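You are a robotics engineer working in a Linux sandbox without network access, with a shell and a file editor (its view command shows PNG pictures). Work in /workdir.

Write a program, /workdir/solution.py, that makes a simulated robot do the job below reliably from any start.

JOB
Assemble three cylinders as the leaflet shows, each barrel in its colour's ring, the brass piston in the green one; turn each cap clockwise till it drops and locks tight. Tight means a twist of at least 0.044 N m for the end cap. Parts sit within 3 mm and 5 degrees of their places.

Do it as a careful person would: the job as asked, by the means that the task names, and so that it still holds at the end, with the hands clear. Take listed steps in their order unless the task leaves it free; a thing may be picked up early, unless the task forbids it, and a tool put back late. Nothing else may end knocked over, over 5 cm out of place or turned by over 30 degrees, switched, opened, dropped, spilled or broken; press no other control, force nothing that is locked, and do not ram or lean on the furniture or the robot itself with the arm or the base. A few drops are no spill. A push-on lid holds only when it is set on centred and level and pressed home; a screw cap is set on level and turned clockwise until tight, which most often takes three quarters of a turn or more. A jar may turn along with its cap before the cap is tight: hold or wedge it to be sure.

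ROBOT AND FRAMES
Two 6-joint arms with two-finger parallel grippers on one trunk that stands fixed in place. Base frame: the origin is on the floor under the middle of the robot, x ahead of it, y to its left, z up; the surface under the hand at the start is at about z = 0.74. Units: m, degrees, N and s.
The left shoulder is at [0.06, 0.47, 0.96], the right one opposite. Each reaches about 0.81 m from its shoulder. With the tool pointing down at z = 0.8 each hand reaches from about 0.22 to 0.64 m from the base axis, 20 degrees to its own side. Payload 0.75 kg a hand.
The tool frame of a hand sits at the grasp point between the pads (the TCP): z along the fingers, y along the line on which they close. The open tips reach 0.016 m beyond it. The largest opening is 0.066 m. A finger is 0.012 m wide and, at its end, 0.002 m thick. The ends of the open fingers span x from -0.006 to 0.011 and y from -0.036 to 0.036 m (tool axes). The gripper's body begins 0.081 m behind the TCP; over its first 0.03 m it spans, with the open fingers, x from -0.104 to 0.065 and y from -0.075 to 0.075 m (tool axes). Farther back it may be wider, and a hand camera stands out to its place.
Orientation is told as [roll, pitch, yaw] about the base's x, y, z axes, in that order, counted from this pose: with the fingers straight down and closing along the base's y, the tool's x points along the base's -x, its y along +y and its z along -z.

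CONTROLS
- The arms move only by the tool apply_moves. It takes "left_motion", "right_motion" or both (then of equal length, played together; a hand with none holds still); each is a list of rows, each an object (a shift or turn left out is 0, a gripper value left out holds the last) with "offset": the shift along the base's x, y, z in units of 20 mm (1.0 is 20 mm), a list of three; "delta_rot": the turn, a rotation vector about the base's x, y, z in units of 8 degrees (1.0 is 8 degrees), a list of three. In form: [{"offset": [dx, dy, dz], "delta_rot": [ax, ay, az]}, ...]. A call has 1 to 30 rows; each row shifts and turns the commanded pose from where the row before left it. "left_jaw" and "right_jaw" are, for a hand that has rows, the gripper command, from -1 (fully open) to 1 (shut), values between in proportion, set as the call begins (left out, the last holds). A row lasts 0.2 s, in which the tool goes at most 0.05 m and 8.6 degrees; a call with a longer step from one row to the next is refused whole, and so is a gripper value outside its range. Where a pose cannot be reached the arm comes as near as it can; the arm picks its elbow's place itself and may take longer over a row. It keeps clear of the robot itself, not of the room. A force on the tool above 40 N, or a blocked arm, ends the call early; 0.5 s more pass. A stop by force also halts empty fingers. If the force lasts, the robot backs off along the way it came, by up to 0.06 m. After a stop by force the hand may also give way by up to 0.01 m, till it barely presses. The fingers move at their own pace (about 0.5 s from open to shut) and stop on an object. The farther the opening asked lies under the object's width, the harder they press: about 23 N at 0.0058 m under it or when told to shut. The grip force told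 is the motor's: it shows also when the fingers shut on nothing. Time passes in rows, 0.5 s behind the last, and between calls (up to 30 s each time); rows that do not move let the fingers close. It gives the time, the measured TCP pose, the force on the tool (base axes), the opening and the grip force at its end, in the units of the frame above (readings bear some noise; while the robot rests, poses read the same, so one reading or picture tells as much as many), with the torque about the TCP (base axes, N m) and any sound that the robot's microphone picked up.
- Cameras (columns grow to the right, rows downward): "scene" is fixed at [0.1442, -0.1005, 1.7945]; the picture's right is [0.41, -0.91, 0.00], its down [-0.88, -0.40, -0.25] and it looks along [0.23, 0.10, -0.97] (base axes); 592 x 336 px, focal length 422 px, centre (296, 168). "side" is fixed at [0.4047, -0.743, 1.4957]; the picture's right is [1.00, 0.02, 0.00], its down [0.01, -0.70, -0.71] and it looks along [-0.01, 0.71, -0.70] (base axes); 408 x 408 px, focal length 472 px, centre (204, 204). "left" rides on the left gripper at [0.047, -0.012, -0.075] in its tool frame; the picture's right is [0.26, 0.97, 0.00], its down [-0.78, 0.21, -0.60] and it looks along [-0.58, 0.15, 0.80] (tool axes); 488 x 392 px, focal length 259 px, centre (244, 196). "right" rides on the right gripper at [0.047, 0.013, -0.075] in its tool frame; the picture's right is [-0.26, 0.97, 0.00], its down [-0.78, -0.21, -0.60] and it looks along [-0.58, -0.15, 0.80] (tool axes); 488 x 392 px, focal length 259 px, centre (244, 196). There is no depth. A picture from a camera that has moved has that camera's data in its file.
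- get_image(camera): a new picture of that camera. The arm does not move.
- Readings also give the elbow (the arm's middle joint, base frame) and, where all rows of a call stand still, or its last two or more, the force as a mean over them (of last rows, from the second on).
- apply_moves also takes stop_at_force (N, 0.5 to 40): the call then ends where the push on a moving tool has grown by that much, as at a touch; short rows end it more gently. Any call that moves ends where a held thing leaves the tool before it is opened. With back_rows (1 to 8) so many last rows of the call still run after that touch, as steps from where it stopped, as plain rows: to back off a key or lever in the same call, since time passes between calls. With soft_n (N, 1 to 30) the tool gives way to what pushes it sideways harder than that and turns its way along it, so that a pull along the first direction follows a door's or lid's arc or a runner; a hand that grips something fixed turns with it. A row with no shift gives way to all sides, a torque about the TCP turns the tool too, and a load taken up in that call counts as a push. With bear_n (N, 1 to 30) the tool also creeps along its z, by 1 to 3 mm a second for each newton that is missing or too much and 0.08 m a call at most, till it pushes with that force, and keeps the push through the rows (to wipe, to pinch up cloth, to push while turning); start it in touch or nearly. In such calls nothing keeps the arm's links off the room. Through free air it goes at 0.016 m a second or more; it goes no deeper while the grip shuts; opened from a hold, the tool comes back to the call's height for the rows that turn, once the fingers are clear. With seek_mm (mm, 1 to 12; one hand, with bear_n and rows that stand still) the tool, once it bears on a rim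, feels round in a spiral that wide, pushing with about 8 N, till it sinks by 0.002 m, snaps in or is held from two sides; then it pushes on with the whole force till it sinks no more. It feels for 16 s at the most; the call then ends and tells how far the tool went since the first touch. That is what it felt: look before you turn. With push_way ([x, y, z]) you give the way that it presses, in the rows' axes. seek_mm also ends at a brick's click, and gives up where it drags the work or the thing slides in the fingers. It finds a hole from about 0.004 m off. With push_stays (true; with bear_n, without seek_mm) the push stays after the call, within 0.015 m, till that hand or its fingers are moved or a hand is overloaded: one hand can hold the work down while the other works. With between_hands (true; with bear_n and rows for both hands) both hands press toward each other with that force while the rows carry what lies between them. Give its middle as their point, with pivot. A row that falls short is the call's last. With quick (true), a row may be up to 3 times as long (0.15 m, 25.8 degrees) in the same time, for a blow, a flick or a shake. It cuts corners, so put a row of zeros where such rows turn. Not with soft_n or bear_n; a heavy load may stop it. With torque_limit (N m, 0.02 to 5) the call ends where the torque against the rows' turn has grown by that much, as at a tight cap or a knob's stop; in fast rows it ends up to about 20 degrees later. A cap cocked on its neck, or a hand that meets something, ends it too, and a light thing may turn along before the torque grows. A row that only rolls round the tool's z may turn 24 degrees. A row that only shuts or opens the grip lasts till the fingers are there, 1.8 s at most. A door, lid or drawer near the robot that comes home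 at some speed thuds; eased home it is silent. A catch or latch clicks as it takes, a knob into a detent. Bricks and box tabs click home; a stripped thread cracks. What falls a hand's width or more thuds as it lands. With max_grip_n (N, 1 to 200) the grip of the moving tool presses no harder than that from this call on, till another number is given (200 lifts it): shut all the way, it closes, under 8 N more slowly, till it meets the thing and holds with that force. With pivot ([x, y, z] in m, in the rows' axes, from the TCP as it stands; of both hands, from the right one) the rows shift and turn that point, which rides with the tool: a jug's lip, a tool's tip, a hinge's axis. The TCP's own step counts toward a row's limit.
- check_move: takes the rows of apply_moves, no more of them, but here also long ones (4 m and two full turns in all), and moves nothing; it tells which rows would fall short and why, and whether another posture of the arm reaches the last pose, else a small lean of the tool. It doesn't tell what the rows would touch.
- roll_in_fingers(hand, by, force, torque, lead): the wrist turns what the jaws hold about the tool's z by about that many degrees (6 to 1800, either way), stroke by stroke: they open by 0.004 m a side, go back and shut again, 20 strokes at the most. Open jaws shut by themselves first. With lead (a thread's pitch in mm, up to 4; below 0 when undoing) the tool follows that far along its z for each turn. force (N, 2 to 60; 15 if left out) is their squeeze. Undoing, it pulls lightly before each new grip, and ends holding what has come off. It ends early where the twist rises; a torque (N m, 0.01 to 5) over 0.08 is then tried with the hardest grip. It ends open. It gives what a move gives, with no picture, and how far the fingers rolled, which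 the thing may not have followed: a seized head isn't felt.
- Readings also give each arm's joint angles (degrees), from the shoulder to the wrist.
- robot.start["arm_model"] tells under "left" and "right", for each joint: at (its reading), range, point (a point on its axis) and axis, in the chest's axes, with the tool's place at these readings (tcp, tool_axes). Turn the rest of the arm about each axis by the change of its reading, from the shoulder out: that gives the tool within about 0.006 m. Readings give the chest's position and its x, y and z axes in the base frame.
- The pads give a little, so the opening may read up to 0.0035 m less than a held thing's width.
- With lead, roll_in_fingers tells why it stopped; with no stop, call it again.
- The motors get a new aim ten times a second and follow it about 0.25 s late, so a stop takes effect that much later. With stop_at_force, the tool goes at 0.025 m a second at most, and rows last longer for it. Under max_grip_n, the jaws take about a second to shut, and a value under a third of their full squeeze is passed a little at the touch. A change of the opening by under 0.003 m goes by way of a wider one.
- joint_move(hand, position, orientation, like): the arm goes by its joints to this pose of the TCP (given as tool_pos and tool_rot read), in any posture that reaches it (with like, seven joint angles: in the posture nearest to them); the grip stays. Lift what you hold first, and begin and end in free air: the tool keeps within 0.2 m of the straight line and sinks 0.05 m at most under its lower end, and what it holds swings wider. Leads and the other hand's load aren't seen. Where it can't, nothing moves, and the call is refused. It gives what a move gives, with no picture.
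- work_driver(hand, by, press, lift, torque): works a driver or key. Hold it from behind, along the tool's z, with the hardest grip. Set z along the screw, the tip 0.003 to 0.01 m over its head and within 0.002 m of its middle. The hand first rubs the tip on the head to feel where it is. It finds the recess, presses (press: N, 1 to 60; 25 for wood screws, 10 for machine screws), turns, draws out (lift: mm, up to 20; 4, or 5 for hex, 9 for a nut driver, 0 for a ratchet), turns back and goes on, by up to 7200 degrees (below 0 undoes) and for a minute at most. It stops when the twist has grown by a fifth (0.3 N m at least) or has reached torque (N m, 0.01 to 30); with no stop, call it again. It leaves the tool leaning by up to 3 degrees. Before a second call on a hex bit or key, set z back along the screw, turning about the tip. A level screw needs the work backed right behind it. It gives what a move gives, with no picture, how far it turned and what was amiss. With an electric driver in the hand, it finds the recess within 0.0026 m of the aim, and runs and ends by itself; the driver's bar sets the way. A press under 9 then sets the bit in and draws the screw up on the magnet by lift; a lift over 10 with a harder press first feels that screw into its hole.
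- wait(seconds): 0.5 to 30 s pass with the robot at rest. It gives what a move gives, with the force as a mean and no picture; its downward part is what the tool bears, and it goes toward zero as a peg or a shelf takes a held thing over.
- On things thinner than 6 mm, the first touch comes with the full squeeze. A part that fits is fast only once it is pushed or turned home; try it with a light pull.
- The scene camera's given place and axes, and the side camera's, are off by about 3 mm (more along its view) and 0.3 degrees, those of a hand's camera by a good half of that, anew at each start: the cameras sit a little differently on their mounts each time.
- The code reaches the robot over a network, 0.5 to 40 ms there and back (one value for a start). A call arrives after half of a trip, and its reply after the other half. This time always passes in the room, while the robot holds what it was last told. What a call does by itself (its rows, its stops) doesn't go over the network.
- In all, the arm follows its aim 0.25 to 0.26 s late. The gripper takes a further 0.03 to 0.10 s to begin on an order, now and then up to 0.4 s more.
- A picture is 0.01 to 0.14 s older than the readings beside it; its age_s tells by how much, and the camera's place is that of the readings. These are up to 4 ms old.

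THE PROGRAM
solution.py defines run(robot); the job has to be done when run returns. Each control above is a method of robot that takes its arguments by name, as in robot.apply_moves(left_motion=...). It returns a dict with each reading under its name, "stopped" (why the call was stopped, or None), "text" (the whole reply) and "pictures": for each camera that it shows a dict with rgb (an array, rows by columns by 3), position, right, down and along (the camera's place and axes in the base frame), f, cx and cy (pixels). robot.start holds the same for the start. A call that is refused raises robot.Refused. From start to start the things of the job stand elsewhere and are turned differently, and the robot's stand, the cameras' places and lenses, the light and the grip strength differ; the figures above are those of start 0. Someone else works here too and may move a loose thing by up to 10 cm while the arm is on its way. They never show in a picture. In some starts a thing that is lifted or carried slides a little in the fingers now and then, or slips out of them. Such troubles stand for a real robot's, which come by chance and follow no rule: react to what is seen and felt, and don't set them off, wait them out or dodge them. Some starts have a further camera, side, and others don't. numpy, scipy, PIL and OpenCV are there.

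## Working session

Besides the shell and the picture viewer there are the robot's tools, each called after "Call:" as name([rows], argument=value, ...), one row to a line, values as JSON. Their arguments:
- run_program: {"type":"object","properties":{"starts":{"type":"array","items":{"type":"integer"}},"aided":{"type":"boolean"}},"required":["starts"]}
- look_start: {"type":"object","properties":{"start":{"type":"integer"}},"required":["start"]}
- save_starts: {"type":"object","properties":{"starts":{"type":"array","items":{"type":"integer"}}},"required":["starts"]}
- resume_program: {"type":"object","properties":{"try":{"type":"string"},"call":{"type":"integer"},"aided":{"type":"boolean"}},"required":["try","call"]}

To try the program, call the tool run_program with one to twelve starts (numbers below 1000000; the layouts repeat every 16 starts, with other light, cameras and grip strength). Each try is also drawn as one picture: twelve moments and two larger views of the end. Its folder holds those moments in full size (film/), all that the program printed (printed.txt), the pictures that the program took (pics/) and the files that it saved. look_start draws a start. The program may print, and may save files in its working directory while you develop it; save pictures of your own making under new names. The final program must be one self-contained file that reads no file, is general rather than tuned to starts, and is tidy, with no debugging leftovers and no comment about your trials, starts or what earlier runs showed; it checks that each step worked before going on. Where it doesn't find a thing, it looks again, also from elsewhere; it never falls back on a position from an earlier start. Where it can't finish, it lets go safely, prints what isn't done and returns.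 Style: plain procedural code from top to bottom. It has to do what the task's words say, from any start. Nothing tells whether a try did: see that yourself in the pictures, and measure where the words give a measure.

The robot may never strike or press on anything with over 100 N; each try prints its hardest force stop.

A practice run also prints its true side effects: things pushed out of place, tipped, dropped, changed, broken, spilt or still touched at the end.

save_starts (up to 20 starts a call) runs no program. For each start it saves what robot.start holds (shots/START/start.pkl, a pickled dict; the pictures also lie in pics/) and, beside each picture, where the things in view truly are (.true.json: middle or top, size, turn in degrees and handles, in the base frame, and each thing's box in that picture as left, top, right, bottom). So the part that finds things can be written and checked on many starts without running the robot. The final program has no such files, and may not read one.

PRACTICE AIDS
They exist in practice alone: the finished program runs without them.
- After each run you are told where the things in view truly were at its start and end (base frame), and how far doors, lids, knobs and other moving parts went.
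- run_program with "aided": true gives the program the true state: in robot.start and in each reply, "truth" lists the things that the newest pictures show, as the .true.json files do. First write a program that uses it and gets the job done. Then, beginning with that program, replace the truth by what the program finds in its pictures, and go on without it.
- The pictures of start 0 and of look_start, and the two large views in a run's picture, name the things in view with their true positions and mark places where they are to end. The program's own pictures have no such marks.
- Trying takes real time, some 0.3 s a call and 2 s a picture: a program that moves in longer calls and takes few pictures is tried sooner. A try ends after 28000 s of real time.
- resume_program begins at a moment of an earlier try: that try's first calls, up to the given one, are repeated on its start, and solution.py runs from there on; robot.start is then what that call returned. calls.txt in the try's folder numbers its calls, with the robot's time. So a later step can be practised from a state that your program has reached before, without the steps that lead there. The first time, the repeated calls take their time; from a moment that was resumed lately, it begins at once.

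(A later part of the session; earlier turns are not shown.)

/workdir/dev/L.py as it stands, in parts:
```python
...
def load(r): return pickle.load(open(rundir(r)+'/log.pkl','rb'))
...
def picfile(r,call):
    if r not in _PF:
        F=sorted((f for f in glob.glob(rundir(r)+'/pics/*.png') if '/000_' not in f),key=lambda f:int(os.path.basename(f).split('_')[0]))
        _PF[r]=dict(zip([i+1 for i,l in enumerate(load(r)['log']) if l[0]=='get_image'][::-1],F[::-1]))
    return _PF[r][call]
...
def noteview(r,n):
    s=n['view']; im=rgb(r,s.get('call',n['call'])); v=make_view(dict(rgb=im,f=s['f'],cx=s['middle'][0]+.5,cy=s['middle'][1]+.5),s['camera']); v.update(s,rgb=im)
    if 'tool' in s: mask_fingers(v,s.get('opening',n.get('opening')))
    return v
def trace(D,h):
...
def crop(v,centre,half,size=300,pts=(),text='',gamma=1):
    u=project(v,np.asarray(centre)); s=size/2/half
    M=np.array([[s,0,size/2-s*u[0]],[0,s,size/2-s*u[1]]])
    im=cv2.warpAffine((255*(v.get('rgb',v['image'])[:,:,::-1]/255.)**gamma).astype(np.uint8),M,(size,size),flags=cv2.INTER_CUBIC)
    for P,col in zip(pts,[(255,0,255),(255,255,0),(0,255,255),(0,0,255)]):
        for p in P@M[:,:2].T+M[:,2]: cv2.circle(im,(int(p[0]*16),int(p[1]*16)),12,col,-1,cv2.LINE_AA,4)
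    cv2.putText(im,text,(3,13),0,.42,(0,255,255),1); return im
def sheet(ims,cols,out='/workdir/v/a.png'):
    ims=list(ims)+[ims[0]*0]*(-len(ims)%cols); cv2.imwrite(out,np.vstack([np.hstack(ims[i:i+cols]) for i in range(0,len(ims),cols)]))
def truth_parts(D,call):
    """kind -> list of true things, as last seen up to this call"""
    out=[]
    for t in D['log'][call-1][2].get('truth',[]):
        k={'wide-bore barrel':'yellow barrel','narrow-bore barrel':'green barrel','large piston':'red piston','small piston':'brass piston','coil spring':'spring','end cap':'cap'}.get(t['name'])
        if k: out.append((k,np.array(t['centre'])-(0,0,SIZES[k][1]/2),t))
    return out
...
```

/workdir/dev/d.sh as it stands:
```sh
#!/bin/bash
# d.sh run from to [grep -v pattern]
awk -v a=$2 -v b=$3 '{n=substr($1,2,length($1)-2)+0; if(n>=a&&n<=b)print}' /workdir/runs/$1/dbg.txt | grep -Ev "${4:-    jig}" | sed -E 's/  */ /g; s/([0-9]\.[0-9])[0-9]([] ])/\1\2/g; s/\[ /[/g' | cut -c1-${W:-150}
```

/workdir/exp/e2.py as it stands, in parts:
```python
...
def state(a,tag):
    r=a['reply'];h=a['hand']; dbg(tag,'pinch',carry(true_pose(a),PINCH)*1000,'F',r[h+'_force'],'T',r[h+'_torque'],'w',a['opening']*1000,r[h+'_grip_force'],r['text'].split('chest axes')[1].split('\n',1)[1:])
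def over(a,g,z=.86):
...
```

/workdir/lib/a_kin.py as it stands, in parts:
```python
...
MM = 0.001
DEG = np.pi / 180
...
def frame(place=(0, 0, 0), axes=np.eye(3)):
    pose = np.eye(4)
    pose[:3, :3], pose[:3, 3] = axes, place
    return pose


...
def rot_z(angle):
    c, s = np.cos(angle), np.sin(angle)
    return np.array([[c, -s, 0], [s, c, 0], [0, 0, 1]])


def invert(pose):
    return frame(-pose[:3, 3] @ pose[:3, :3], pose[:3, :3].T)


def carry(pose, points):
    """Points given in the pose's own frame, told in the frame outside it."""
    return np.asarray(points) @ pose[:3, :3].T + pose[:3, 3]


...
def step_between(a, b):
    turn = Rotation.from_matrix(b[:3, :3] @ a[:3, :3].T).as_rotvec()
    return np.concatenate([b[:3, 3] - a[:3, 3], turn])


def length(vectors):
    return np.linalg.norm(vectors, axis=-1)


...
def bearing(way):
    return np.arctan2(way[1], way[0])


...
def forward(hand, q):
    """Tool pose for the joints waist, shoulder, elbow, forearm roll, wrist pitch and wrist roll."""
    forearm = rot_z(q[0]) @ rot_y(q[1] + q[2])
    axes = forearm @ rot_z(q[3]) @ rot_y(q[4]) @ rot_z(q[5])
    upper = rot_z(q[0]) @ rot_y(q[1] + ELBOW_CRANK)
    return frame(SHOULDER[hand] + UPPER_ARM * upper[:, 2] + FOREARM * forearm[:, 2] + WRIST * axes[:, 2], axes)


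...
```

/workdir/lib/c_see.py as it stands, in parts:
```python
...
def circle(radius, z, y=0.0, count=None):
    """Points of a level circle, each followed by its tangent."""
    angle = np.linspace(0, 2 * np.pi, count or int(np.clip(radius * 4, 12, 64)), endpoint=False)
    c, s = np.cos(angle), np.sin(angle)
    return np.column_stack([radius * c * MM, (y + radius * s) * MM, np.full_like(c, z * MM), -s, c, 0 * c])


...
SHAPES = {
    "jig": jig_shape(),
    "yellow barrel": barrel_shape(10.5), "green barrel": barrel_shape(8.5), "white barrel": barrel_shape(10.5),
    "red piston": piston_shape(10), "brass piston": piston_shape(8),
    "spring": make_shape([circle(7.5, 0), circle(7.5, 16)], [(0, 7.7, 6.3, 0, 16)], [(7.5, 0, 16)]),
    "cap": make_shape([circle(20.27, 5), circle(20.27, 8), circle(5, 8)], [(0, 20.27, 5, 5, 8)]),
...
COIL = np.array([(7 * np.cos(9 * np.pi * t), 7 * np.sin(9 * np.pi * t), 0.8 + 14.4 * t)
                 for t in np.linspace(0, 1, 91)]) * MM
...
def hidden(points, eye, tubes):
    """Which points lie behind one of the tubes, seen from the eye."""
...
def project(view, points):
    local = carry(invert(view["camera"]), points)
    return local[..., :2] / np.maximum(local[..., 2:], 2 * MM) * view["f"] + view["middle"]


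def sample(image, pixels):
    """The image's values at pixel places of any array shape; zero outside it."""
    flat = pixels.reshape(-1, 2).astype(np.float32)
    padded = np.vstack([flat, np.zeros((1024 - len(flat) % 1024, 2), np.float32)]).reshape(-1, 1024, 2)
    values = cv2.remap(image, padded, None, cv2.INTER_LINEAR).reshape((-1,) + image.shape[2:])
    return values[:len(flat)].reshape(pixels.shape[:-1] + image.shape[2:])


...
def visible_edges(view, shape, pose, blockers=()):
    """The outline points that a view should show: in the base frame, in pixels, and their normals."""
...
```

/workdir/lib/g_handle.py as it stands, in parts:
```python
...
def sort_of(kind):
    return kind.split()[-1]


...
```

```bash
cd /workdir/dev && W=125 ./d.sh 029_start0 288 385 '    jig'; W=125 ./d.sh 029_start0 780 802; echo; W=135 ./d.sh 029_start5 736 850 '    jig'; grep "gap err" ../runs/029_start*/dbg.txt | cut -d' ' -f6 | tr '\n' ' '; grep "lug err" ../runs/029_start5/dbg.txt | cut -d' ' -f6 | tr '\n' ' '
```

```text
[288] SEATED spring yellow 0.3 [-0.0 -1.1 0.1] T<spring 469,-1,769 y-30 t0>
[288] gap error 1.37
[288] STEP spring green
[288] plan spring [519.4 -212.4 740. ] right tilt -20.0 yaw 290.0 cost 0.0 True
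[290] examine spring 0.8 [-0.3 -1. -0. ] lean 0.1 T<spring 522,-215,748 y28 t0>
[292] examine spring 0.8 [-0.4 0. 0. ] lean 0.1 T<spring 522,-215,748 y28 t0>
[294] at grip [-0.0 -0.6 -0.9 -0.0 0.1 0.1]
[295] closed 14.30
[297] held 0.8 [0.3 -0.0 -0.0 -0. -1. 0. ] lean 0.9 T<spring 519,-215,774 y29 t1>
[300] held 0.4 [0.6 -0.0 0.0 0. 1. -0. ] lean 6.2 T<spring 465,-80,803 y62 t6>
[300] axis 0.7 [-0.4 -1.0 -0.7]
[302] held 0.4 [0.6 -0.0 0. 0. 0. 0. ] lean 7.1 T<spring 469,-81,790 y62 t7>
[302] axis 0.8 [0.1 0.1 0.3]
[320] lower 18 [1.5 1.8 1.8] T<spring 470,-80,781 y62 t7>
[322] held 0.4 [1.0 -0.0 0.1 0. 4. -0.0] lean 7.0 T<spring 468,-81,785 y62 t6>
[322] axis 0.9 [-0.7 -0.1 0.0]
[332] unsettled [-0.9 -0.0 0.2 -1.8 -1.5 0.5]
[355] lower 23 [1.3 1.3 1.6] T<spring 469,-81,781 y62 t7>
[357] held 0.3 [0.8 -0.0 0.2 0. 7.9 -0.0] lean 7.1 T<spring 468,-82,785 y62 t8>
[357] axis 0.6 [0.2 -0.8 0.1]
[367] unsettled [-0.7 -0.2 0.2 -2.0 -1.6 -0.7]
[797] lower 23 [2.8 3.0 -0.0] T<spring 472,-77,785 y-172 t7>
[802] SEATED spring green 0.5 [0.6 0.6 0.1] T<spring 469,-82,781 y-176 t28>
[802] gap error -2.53
[802] STEP spring white
[802] plan spring [204.3 -284.5 740. ] right tilt -27.0 yaw 20.0 cost 0.0 True

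[736] TROUBLE the cap does not go in
[736] STEP cap yellow
[736] set down [320. -104. 740.]
[738] held 0.7 [-0.5 -0.3 -0.1 -1.1 0.1 0.6] lean 0.2 T<cap 315,-100,762 y-76 t0>
[748] lower 9 [0.5 -0.5 6.2] T<cap 316,-101,744 y-76 t0>
[753] examine cap 0.8 [-1.0 -1.7 -0.1] lean 0.4 T<cap 316,-101,744 y-77 t0>
[753] lug error -45.00
[753] plan cap [318.9 -105.7 739.8] left tilt 20.0 yaw 290.0 cost 0.4 True
[756] examine cap 0.8 [0.5 4.2 -1.0] lean 0.3 T<cap 316,-101,744 y-77 t0>
[758] examine cap 0.8 [0.0 -0.3 0.2] lean 0.4 T<cap 316,-101,744 y-77 t0>
[762] at grip [-0.6 -0.2 -0.3 0.0 -0.4 -0.5 ]
[763] closed 38.80
[765] held 0.9 [0.3 0.0 0.0 0.0 0.1 -0. ] lean 0.6 T<cap 314,-99,771 y-76 t1>
[768] held 0.8 [0.3 0.1 0.1 -0.2 0.2 0.0] lean 0.3 T<cap 420,102,801 y-43 t1>
[768] axis 0.6 [-0.1 -0.5 1.0]
[770] held 0.7 [0.4 0.0 0.0 -0.1 0.2 0.0] lean 0.2 T<cap 420,101,790 y-43 t1>
[770] axis 0.4 [0.9 -0.2 -0.5 ]
[791] lower 19 [2.1 -1.0 1.1] T<cap 421,99,783 y-44 t1>
[793] held 0.7 [0.4 0.0 -0.0 -0.2 -0.4 0.0] lean 0.5 T<cap 421,101,788 y-44 t0>
[793] axis 0.5 [1.4 0.0 -0.3]
[814] lower 19 [2.3 -2.6 1.2] T<cap 423,97,783 y-43 t1>
[816] held 0.7 [0.4 0.0 -0.3 0. -1.6 -0.0] lean 0.9 T<cap 421,100,788 y-44 t1>
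[816] axis 0.5 [-0.2 0.2 -0.1]
[836] lower 19 [1.6 -2.1 1.6] T<cap 422,97,783 y-44 t2>
[838] held 0.7 [0.1 0.0 -0.2 0.1 -4.1 -0.1 ] lean 2.2 T<cap 421,100,788 y-44 t2>
[838] axis 0.4 [-0.3 0.3 -0.1]
1.37 -2.53 -0.76 -0.56 -0.72 0.67 0.26 5.00 -45.00 5.00 39.00 53.00 -33.00 7.00 4.00 5.00 
```

```bash
cd /workdir/dev && python3 - <<'E'
from L import *
def seq(r,a,b,h,names,ring):
    D=load(r); T=[t for t in trace(D,h) if a<=t['i']<=b]; tr=[n for n in D['notes'] if n['tag']=='lower' and n['call']==b][0]['trail'][-len(T):]
    print(r,T[-1]['q']/DEG)
    for t,w in zip(T,tr):
        print(t['i'],np.round(w,1),np.round((t['c']-t['q'])[:5]/DEG,1),t['r'][h+'_force'],*['%d,%d,%d y%d t%d'%(*np.round(np.array(x['centre'])*1000),x['yaw'],x['tilt']) for n in names for x in t['r']['truth'] if n in x['name'] and length(np.array(x['centre'][:2])-ring)<.02],sep=' ')
seq('029_start0',309,320,'right',['spring','barrel'],(.47,-.08))
seq('029_start5',801,814,'left',['cap','barrel'],(.42,.1))
E
```

```text
029_start0 [36.34 54.92 55.07 19.79 71.25 62.92]
309 [0.  0.  2.1 0. ] [ 0.  -0.5 -0.4  0.1 -0.3] [-3.9, -3.0, 2.8] 470,-80,782 y61 t7 470,-80,766 y158 t0
310 [0.3 0.4 2.  0. ] [ 0.  -0.4 -0.5 -0.1 -0.3] [-4.6, -2.1, 3.4] 470,-80,781 y62 t8 470,-80,766 y158 t0
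311 [0.5 0.2 1.9 0. ] [-0.  -0.3 -0.4 -0.  -0.2] [-5.2, -3.9, 5.0] 470,-80,781 y61 t7 470,-80,766 y158 t0
312 [0.5 0.3 1.9 0. ] [-0.  -0.2 -0.5 -0.1 -0.2] [-6.4, -3.4, 5.2] 470,-80,781 y62 t8 470,-80,766 y158 t0
313 [0.5 0.1 1.9 1. ] [ 0.  -0.1 -0.4 -0.1 -0.2] [-3.6, -3.5, 5.7] 470,-80,781 y61 t7 470,-80,766 y158 t0
314 [0.9 0.2 1.8 1. ] [-0.  -0.1 -0.5 -0.2 -0.1] [-1.9, -1.8, 7.5] 470,-80,781 y62 t8 470,-80,766 y158 t0
315 [1.2 0.1 1.9 1. ] [ 0.  -0.1 -0.4 -0.2 -0.1] [-4.0, -3.4, 7.1] 470,-80,781 y61 t7 470,-80,766 y158 t0
316 [1.4 0.3 1.8 1. ] [ 0.  -0.3 -0.1 -0.2 -0.3] [-3.9, -2.8, 6.9] 470,-80,781 y62 t7 470,-80,766 y158 t0
317 [1.9 0.1 1.8 0. ] [ 0.  -0.2 -0.3 -0.3 -0.3] [-5.3, -3.9, 6.3] 470,-80,781 y61 t7 470,-80,766 y158 t0
318 [1.8 0.3 1.8 0. ] [-0.  -0.1 -0.4 -0.3 -0.2] [-5.5, -4.0, 6.9] 470,-80,781 y62 t7 470,-80,766 y158 t0
319 [ 1.8 -0.   1.8  1. ] [ 0.  -0.1 -0.4 -0.3 -0.2] [-3.4, -1.2, 5.4] 470,-80,781 y61 t7 470,-80,766 y158 t0
320 [2.1 0.3 1.9 1. ] [-0.  -0.2 -0.2 -0.4 -0.3] [-5.2, -4.5, 5.5] 470,-80,781 y62 t7 470,-80,766 y158 t0
029_start5 [-47.64  36.04  91.73   8.69  35.24 -12.21]
801 [0.4 0.  2.4 0. ] [-0.  -0.4 -0.5 -0.1  0.1] [1.2, 0.6, 1.0] 421,100,784 y-42 t1 421,100,766 y105 t0
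802 [0.4 0.1 2.  0. ] [-0.  -0.3 -0.5  0.   0.1] [-0.8, 0.6, 0.5] 421,100,783 y-44 t1 421,100,766 y105 t0
803 [0.1 0.  1.4 0. ] [ 0.  -0.2 -0.5 -0.1  0.1] [-0.1, 0.3, 3.8] 420,100,783 y-42 t1 420,100,766 y105 t0
804 [-0.1  0.3  1.3  0. ] [-0.  -0.1 -0.4  0.  -0.1] [-1.5, 1.2, 4.5] 420,100,783 y-44 t1 420,100,766 y105 t0
805 [0.5 0.3 1.4 0. ] [-0.  -0.  -0.3  0.1 -0.2] [-1.8, 3.6, 7.1] 421,100,783 y-43 t1 421,100,766 y105 t0
806 [1.1 0.2 1.2 0. ] [ 0.  -0.  -0.3  0.1 -0.2] [-4.0, 2.8, 7.4] 421,99,783 y-44 t0 421,100,766 y105 t0
807 [1.8 0.1 1.3 0. ] [-0.   0.1 -0.5  0.   0.1] [-2.5, 1.3, 7.8] 422,99,783 y-43 t1 421,100,766 y105 t0
808 [1.9 0.3 1.3 1. ] [ 0.   0.2 -0.3 -0.1  0.1] [-3.4, 2.1, 7.3] 422,99,783 y-44 t0 421,100,766 y105 t0
809 [2.4 0.1 1.3 1. ] [-0.   0.1 -0.3 -0.2  0. ] [-2.5, 3.5, 8.0] 422,98,783 y-42 t1 421,100,766 y105 t0
810 [2.6 0.  1.1 1. ] [ 0.1  0.1 -0.2 -0.3 -0.2] [-3.2, 4.4, 8.5] 422,98,783 y-43 t0 421,100,766 y105 t0
811 [ 3.2 -0.2  1.2  0. ] [ 0.   0.1 -0.3 -0.4 -0.1] [-3.8, 3.5, 8.2] 422,97,783 y-42 t1 421,100,767 y105 t1
812 [ 3.4 -0.2  1.3  1. ] [-0.1  0.2 -0.5  0.   0.3] [-2.7, 3.0, 7.9] 422,97,783 y-44 t1 421,100,767 y104 t0
813 [ 3.6 -0.3  1.4  1. ] [ 0.   0.1 -0.2 -0.1  0.2] [-2.3, 3.1, 8.5] 423,97,783 y-42 t1 421,100,767 y104 t0
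814 [ 3.5 -0.2  1.2  1. ] [ 0.   0.2 -0.3 -0.3  0.2] [-3.3, 2.7, 8.4] 423,97,783 y-43 t1 421,100,767 y104 t0
```

```bash
cd /workdir/dev && W=135 ./d.sh 029_start5 362 520 '    jig' | head -32; python3 - <<'E'
from L import *
r='029_start5'; N=load(r)['notes']; ims=[]
for n in [n for n in N if n['tag']=='lugs'][:5]:
    v=noteview(r,n); ims.append(crop(v,carry(n['fits'][0][1],(0,0,.004)),60,300,[],str(n['call']),.6))
for n in [n for n in N if n['tag']=='axis' and n['call']>362][0:14:3]:
    v=noteview(r,n); k,p=n['fits'][0]; ims.append(crop(v,carry(p,(0,0,.02)),80,300,[visible_edges(v,SHAPES[k],p)[1][::2]],str(n['call']),.8))
sheet(ims,5)
E
```

```text
[362] SEATED spring white 0.3 [-1.4 -0.7 0. ] T<spring 418,-62,769 y-33 t0>
[362] gap error 0.26
[362] STEP cap yellow
[364] examine cap 0.8 [-1.0 0.1 -2.2] lean 0.2 T<cap 377,-173,764 y-101 t0>
[364] lug error 5.00
[364] plan cap [380. -175.8 758.0] right tilt 30.0 yaw 290.0 cost 9.6 True
[367] examine cap 0.8 [0.4 0.7 0.6] lean 0.3 T<cap 377,-173,764 y-101 t0>
[369] examine cap 0.7 [-0.2 -0.5 0.1] lean 0.4 T<cap 377,-173,764 y-101 t0>
[380] unsettled [0.0 -0.3 1.0 -0.4 -0.2 -0.5 ]
[380] at grip [0.2 -0.2 -0.6 0.4 -0.3 -0.2]
[381] closed 38.20
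[383] held 0.8 [-0.6 -0.4 -0.5 -1.2 0.1 0.7] lean 0.5 T<cap 376,-175,791 y-101 t1>
[386] held 0.8 [-0.7 -0.3 -0.0 -1.2 0. 0.7 ] lean 0.4 T<cap 420,101,803 y26 t0>
[386] axis 0.6 [-0.2 -1.7 1.0]
[388] held 0.6 [-0.6 -0.3 -0.1 -1.1 0. 0.6] lean 0.4 T<cap 419,100,791 y26 t0>
[388] axis 0.5 [-0.2 0.3 -0.1]
[427] lower 36 [0.9 0.9 0.6] T<cap 420,100,782 y27 t3>
[429] held 0.6 [-0.5 -0.3 -0.5 -1.2 0.2 0.6] lean 0.4 T<cap 420,98,786 y26 t1>
[429] axis 0.4 [2.0 0.6 -0.1]
[470] lower 40 [1.5 1.3 0.9] T<cap 421,101,782 y25 t4>
[472] held 0.7 [-0.5 -0.3 -0.4 -1.1 0.2 0.6] lean 0.7 T<cap 419,98,784 y25 t1>
[472] axis 0.4 [2.0 0.6 -0.1]
[513] lower 40 [1.4 2.2 0.4] T<cap 421,101,782 y27 t3>
[515] held 0.6 [-0.5 -0.3 -0.4 -1.2 0.2 0.6] lean 0.2 T<cap 420,99,786 y26 t1>
[515] axis 0.4 [1.1 1.3 -0.1]
```

View /workdir/v/a.png

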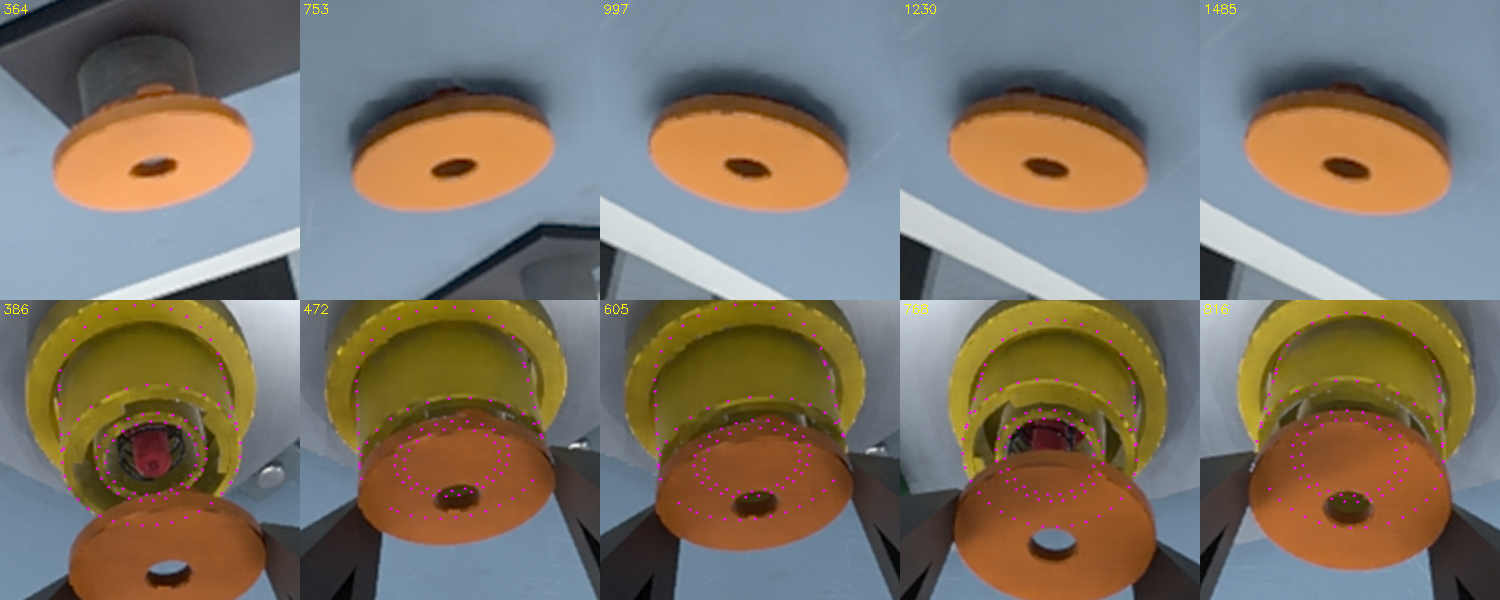

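```bash
cd /workdir/dev && cat > t26.py <<'E'
from L import *
for r in ('029_start0','029_start2','029_start5','029_start7'):
    D=load(r); out=[]; last=None
    for n in D['notes']:
        if n['tag']!='lower': continue
        L=D['log'][n['call']-len(n['trail']):n['call']]; h='left' if 'left_motion' in L[0][1] else 'right'
        F=np.array([l[2][h+'_force'][2] for l in L]); z=n['trail'][:,2]; dep={'barrel':4.5,'piston':7,'spring':5,'cap':2.4}[sort_of(n['kind'])]
        free=z>dep+1.5; key=(n['kind'],h,round(L[0][2][h+'_tool_pos'][1]/.04))
        if key!=last and free.sum()>1: out.append('%s%.1f±%.1f(%d)'%(h[0],F[free].mean(),F[free].std(),abs(L[0][2][h+'_joint angles'][3])))
        last=key
    print(r,' '.join(out))
def lug2(view,cap):
    points = circle(16.5, 0.5, count=120)[:, :3]
    eye = carry(invert(cap), view["camera"][:3, 3])
    pixels = project(view, carry(cap, points))
    angle = bearing(points.T)
    shown = (np.cos(angle - bearing(eye)) > 0.3) & (sample(view["clear"], pixels) > 0.99)
    shown &= ~hidden(points, eye, np.array([(0, 20.6, -1, 5, 8)]) * MM)
    orange = np.log(sample(view["image"], pixels)[shown]+8) @ (1, 0, -1)
    turns = np.arange(0, 120, 2) * DEG
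    lugs = np.cos(3 * (angle[shown] - turns[:, None])) > np.cos(33 * DEG)
    sc=lugs @ (orange - np.percentile(orange, 70))
    o=np.argsort((angle[shown]-bearing(eye)+np.pi)%(2*np.pi))
    return cap @ frame(axes=rot_z(turns[np.argmax(sc)])),orange[o],np.arccos(eye[2]/length(eye))/DEG
for r in ('029_start5','028_start0'):
    D=load(r)
    for n in D['notes']:
        if n['tag']=='lugs':
            v=noteview(r,n); p,o,a=lug2(v,n['fits'][0][1]); t=min(truth_parts(D,n['call']),key=lambda t:length(t[1]-p[:3,3]))[2]
            print(n['call'],round((bearing(p[:,0])/DEG-t['yaw'])%120-60),round(a),len(o),''.join('%d'%np.clip((x+.6)*6,0,9) for x in o))
E
python3 t26.py; W=125 ./d.sh 029_start7 120 215 '    jig'
```

```text
029_start0 l1.2±0.6(52) l1.0±0.6(53) r0.8±0.6(95) r1.0±0.3(56) r0.4±0.3(56) r1.1±0.5(62) r1.8±1.0(56) r1.5±0.3(93) r1.1±0.1(56)
029_start2 l0.9±0.3(56) r0.3±0.3(54) l0.6±0.6(58) l0.5±0.3(73) r1.1±0.5(72) r0.5±0.5(60) l0.7±0.2(75) r0.6±0.3(50)
029_start5 l0.9±0.1(55) r0.9±0.4(54) l1.2±0.1(57) l1.3±0.1(58) l0.5±0.4(57) r0.4±0.6(71) l3.8±1.3(61) r1.4±0.5(56) r0.9±0.5(60) r1.0±0.6(49) r0.6±0.9(50) r0.7±0.4(49) r0.6±0.6(51) r3.3±2.9(86) l0.8±0.4(93) l0.7±0.3(82) l0.6±0.4(82) l2.4±1.2(73) l0.4±0.4(72) l0.9±0.4(72) l0.4±0.1(77) l0.6±0.5(80) r1.2±1.0(64) r1.0±0.1(67) r12.6±0.9(104) r1.0±0.4(47)
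029_start7 l1.0±0.4(58) r5.1±1.1(116) r3.3±2.2(97)
364 3 61 42 776554445555578999998644444444443334555555
753 -45 61 43 6543221110010001233443211111111111111112334
997 3 60 42 664321111110011101111011100001110111234677
1230 39 61 43 5432211111111100001111111112344443211233456
1485 5 60 41 54322211110000000011345555421111111123456
1735 3 60 41 43221224555554211101011000000111111223466
1979 5 60 41 54322111000101100000001110000001112457777
2234 4 62 44 43344444445556666666655566799999865434444445
2517 5 62 44 88887543334444445555444455544444443344689999
1555 6 60 40 4443333333333578888753222222222223333444
[120] SEATED green barrel green 0.8 [-0.1 0.0 -0.1] T<barrel 370,-130,766 y53 t0>
[120] STEP white barrel white
[120] plan white barrel [308.6 94.1 739.4] right tilt -20.0 yaw 260.0 cost 0.0 True
[122] examine white barrel 1.0 [0.9 -2.4 2.4] lean 0.1 T<barrel 306,93,752 y38 t0>
[124] examine white barrel 0.8 [0.2 0.0 0.3] lean 0.0 T<barrel 306,93,752 y38 t0>
[128] at grip [-0. 0.1 0.1 0.0 0.0 -0.8]
[129] closed 38.70
[131] held 0.7 [-1.1 0.2 -0.1 -0.0 -1.4 -0.0] lean 1.3 T<barrel 305,93,779 y39 t0>
[134] held 0.4 [1.3 -0.0 -0.2 0.0 1.7 -0. ] lean 3.3 T<barrel 370,-212,787 y49 t2>
[134] axis 0.9 [-0.0 1.3 0.5]
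[136] held 0.4 [1.3 0.1 -0.6 0.1 0.7 0.0] lean 0.9 T<barrel 371,-213,774 y49 t5>
[136] axis 0.9 [-0.2 0.0 0.0]
[155] lower 15 [0.6 0.9 3.9 ] T<barrel 370,-210,766 y49 t0>
[157] held 0.4 [1.9 0.1 -0.5 0.1 1.9 0.0] lean 1.2 T<barrel 370,-210,773 y49 t3>
[157] axis 0.9 [0.0 -0.2 0.0]
[176] lower 14 [0.9 1.4 4. ] T<barrel 371,-210,766 y49 t0>
[178] held 0.4 [2.9 0.2 -0.3 -0.2 4.9 -0.1 ] lean 3.1 T<barrel 370,-211,773 y49 t1>
[178] axis 0.9 [-0.2 0.0 -0.0]
[188] unsettled [0.1 -1.4 -1.3 1.4 1.6 -1.2]
[206] lower 18 [1. 1.2 3.3 ] T<barrel 370,-210,766 y49 t0>
[208] held 0.4 [2.8 0.4 0.0 -0.0 3.7 -0.0] lean 1.1 T<barrel 370,-211,773 y49 t4>
[208] axis 0.9 [-0.0 -0.2 -0.4]
```

```bash
cd /workdir/dev && W=140 ./d.sh 029_start2 342 377; W=230 ./d.sh 029_start7 435 470; grep PARTS ../runs/029_start[02]/dbg.txt | grep -o "spring[^|]*" | tr '\n' ' '; python3 - <<'E'
from L import *
ims=[]
for r,cs in (('029_start2',(344,352)),('029_start0',(804,820)),('029_start7',(435,445))):
    for n in load(r)['notes']:
        if n['tag']=='examine' and cs[0]<=n['call']<=cs[1]:
            v=noteview(r,n); ims.append(crop(v,n['fits'][0][1][:3,3],150,280,[project(v,carry(n['fits'][0][1],COIL[::9]))],r[-1]+' '+str(n['call']),.8))
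    if r[-1]!='0':
        for t in trace(load(r),'right'):
            if t['i'] in (cs[1],cs[1]+18): print(t['i'],t['q']/DEG,(t['c']-t['q'])/DEG,t['r']['right_force'],t['r']['right_tool_pos'],t['r']['text'][:200].split('time_s')[0])
sheet(ims[:10],5)
E
```

```text
[342] SEATED spring green 0.5 [0.4 -0.6 0. ] T<spring 470,19,769 y165 t0>
[342] gap error -0.56
[342] STEP spring white
[342] plan spring [183.7 -111.1 740. ] right tilt -27.0 yaw 0.0 cost 0.1 True
[344] examine spring 0.3 [-2.4 17.8 0. ] lean 0.7 T<spring 470,19,769 y165 t0>
[344] TROUBLE the spring is not where it was
[344] STEP spring white
[347] plan spring [590.7 -11.3 740. ] right tilt -40.0 yaw 240.0 cost 6.8 True
[349] examine spring 0.9 [-0.1 -0.1 0. ] lean 0.1 T<spring 590,-5,748 y91 t0>
[351] examine spring 0.9 [0. 0.1 0. ] lean 0.2 T<spring 590,-5,748 y91 t0>
[361] unsettled [-60.7 -16.7 -173.4 -7.4 7.9 10.5]
[374] unsettled [-74.6 -11.1 -177.6 -7.4 10.8 13.0]
[374] at grip [72.4 12.4 190.7 8.4 -11.5 -13.1]
[375] closed 0.00
[375] TROUBLE the fingers have missed the spring
[375] STEP spring white
[435] SEATED brass piston green 0.6 [0.8 -0.1 -0.0] T<piston 370,-130,767 y86 t0>
[435] STEP red piston white
[435] plan red piston [195.7 -323.1 740. ] right tilt -27.0 yaw 20.0 cost 0.1 True
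[438] examine red piston 0.9 [-0.2 0.0 0. ] lean 0.2 T<piston 193,-320,751 y-65 t0>
[440] examine red piston 0.8 [-0.0 -0.2 0. ] lean 0.3 T<piston 193,-320,751 y-65 t0>
[450] unsettled [40.6 49.4 -306.8 5.9 -8.6 -8.0]
[464] unsettled [41.5 47.7 -334.3 2.8 -5.2 -6.9]
[464] at grip [-42.5 -45.1 333.5 -3.4 4.8 6.7]
[465] closed 0.00
[465] TROUBLE the fingers have missed the red piston
[465] STEP red piston white
[468] plan red piston [195.4 -323.3 740. ] right tilt -27.0 yaw 20.0 cost 0.1 True
[469] STOPPED stopped in row 20 (right hand): the arm was blocked (arm near the robot's body); the commanded pose is now the measured one
[470] TROUBLE stopped in row 20 (right hand): the arm was blocked (arm near the robot's body); the commanded pose is now the measured one
[470] STEP red piston white
spring 238,-62 0.51  spring 247,206 0.43  spring 374,40 0.53  spring 238,-246 0.53  spring 204,-284 0.59  spring 561,-182 0.85  spring 519,-212 0.85  spring 456,-211 0.43  spring 455,55 0.51  spring 411,-205 0.49  spring 243,104 0.44  spring 242,138 0.44  spring 242,240 0.54  spring 242,60 0.49  spring 326,-94 0.86  spring 242,-249 0.53  spring 242,-145 0.46  spring 646,-244 0.89  spring 590,-10 0.69  spring 457,-122 0.55  spring 481,-77 0.43  spring 459,153 0.45  spring 488,148 0.50  352 [ 38.18  64.67  36.09  14.1   38.02 157.32] [-0.97 -3.74  8.7   7.21 -6.6  -9.28] [-5.8, -5.6, 1.0] [0.6103, 0.0009, 0.832] 
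370 [ 37.71  68.19  26.33   6.5   37.41 165.74] [ 0.03 -3.92  5.12  4.05 -4.51 -4.53] [-13.5, -9.7, 4.2] [0.6436, -0.0014, 0.8599] 
445 [ 37.07 -16.71 118.56   9.13 115.35  10.45] [ -0.02   2.65   7.65  -0.95 -11.58  -1.91] [-0.6, 0.1, -2.0] [0.1577, -0.3603, 1.046] 
463 [ 36.57 -19.99 109.08   8.11 125.47  10.92] [-1.07  0.72  2.81 -2.77 -2.88 -2.36] [0.2, 0.2, -2.0] [0.1588, -0.3681, 1.1042] 
```

View /workdir/v/a.png

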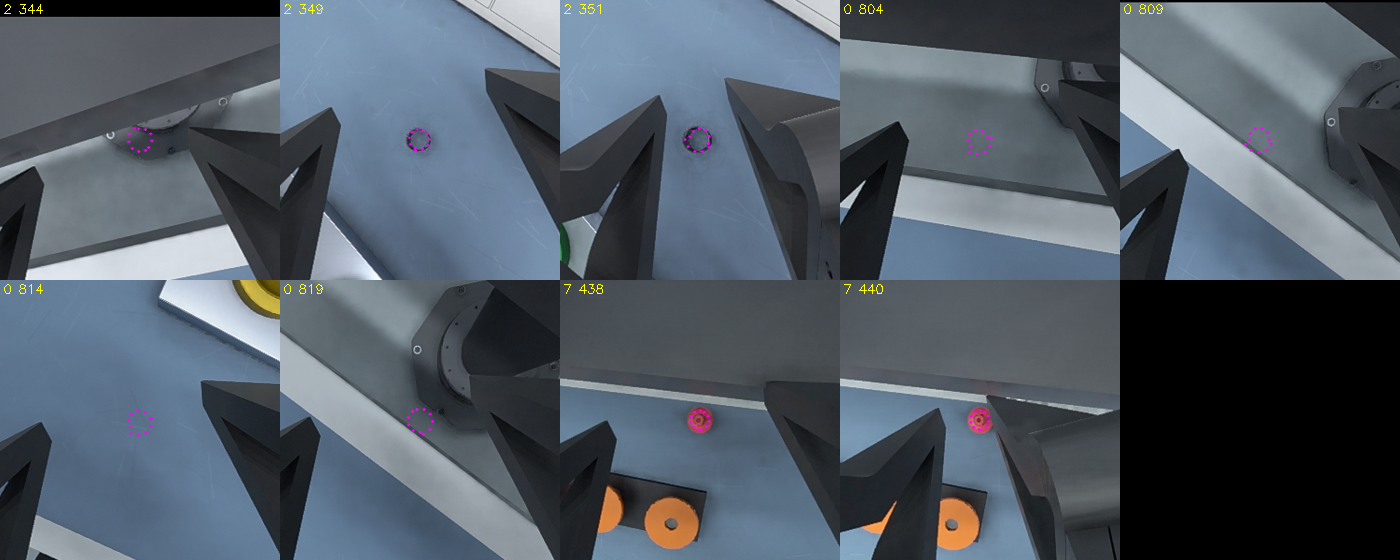

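```bash
cd /workdir/dev && python3 - <<'E'
from L import *
for r,cs in (('029_start2',(340,351)),('029_start7',(434,443))):
    for t in trace(load(r),'right'):
        if cs[0]<=t['i']<=cs[1]: x=t['r']['text']; print(t['i'],len(t['path']),np.round(t['q']/DEG),np.round(step_between(forward('right',t['c']),forward('right',t['q']))/U,1),t['r']['right_tool_pos'],x.split('time_s')[0].strip()[:200],'|',x.split('chest axes')[1].split('\n',1)[1:])
import collections,re
c=collections.Counter()
for r in glob.glob('../runs/02[089]*'):
    for l in load(r)['log']:
        if l[0]!='get_image': c[re.sub(r'[-\d.]+','#',l[2] if isinstance(l[2],str) else l[2]['text'].split('time_s')[0]+'|'+''.join(l[2]['text'].split('chest axes')[1].split('\n',1)[1:]))[:230]]+=1
for k,v in c.most_common(12): print(v,repr(k))
E
```

```text
340 9 [ 49.  54.  49.   7.  57. 160.] [ -5.1  -6.7 -33.6  -2.7   2.1   0.3] [0.4654, 0.0214, 0.8268]  | []
341 8 [ 46.  52.  60.  19.  46. 137.] [ -6.   -3.  -28.1  -1.9   1.9   0. ] [0.464, 0.0178, 0.813]  | []
343 19 [ 60.  31. 101.  24.  62.  50.] [ 6.8  2.9  2.3 -1.2 -0.7 -3.3] [0.1961, -0.0967, 0.8032]  | []
345 1 [ 59.  30. 100.  24.  62.  53.] [ 0.2  0.8  0.  -1.  -0.  -2.1] [0.2002, -0.091, 0.8116]  | []
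346 5 [ 59.  30. 100.  24.  62.  53.] [ 0.5  1.   0.5 -1.  -0.1 -2. ] [0.2005, -0.0907, 0.8121]  | []
347 11 [59. 26. 97. 22. 68. 58.] [ 3.4  1.4 -1.9 -1.3 -0.1 -1.9] [0.2078, -0.0842, 0.8578]  | []
348 21 [ 38.  62.  42.  18.  38. 152.] [ 3.2  4.9 -0.6 -2.1  1.9 -2.2] [0.592, -0.0008, 0.8217]  | []
350 5 [ 38.  64.  42.  18.  35. 151.] [ 4.9  4.6  4.7 -1.6  1.3 -2.9] [0.594, -0.0011, 0.7999]  | []
434 12 [ 57.  27. 108. -37.  39. -94.] [ -1.3  -4.5 -13.3  -1.7   1.    0.2] [0.368, -0.1427, 0.8124]  | []
436 30 [ 37.   8. 132.  11.  69.  11.] [-0.9  0.3 36.   0.1  0.1  0.4] [0.1999, -0.3203, 0.8468]  | []
437 2 [ 37.   8. 132.  11.  69.  11.] [-1.   0.4 35.9  0.1  0.1  0.4] [0.1999, -0.3202, 0.8467]  | []
439 5 [ 37.   8. 132.  11.  69.  11.] [-0.6  0.7 60.1  0.1  0.3  0.4] [0.2, -0.3199, 0.8455]  | []
441 2 [ 37.   0. 132.  12.  78.  11.] [-2.3 -1.8 54.3 -0.5  1.   0.2] [0.1853, -0.3259, 0.8886]  | []
442 2 [ 37.  -6. 130.  12.  88.  12.] [-3.1 -2.6 54.1 -0.4  1.1  0.5] [0.1728, -0.3337, 0.93]  | []
443 2 [ 37. -11. 128.  12.  97.  12.] [-3.2 -1.5 54.7 -0.7  1.2 -0.2] [0.1635, -0.3418, 0.9705]  | []
8921 '|'
829 '|stops so far: #, the hardest at # N'
104 '|stops so far: #'
4 "|stops so far: #\nstopped in row # (right hand): the arm was blocked (arm near the robot's body); the commanded pose is now the measured one"
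3 '|stops so far: #, the hardest at # N\nstopped in row # (right hand): the force on the tool passed its limit at # N (the readings are from after the stop); the commanded pose is now the measured one'
2 '|stops so far: #, the hardest at # N\nstopped in row # (left hand): the arm was blocked; the commanded pose is now the measured one'
1 '|heard: thud, thud\nstops so far: #, the hardest at # N'
1 '|heard: thud'
```

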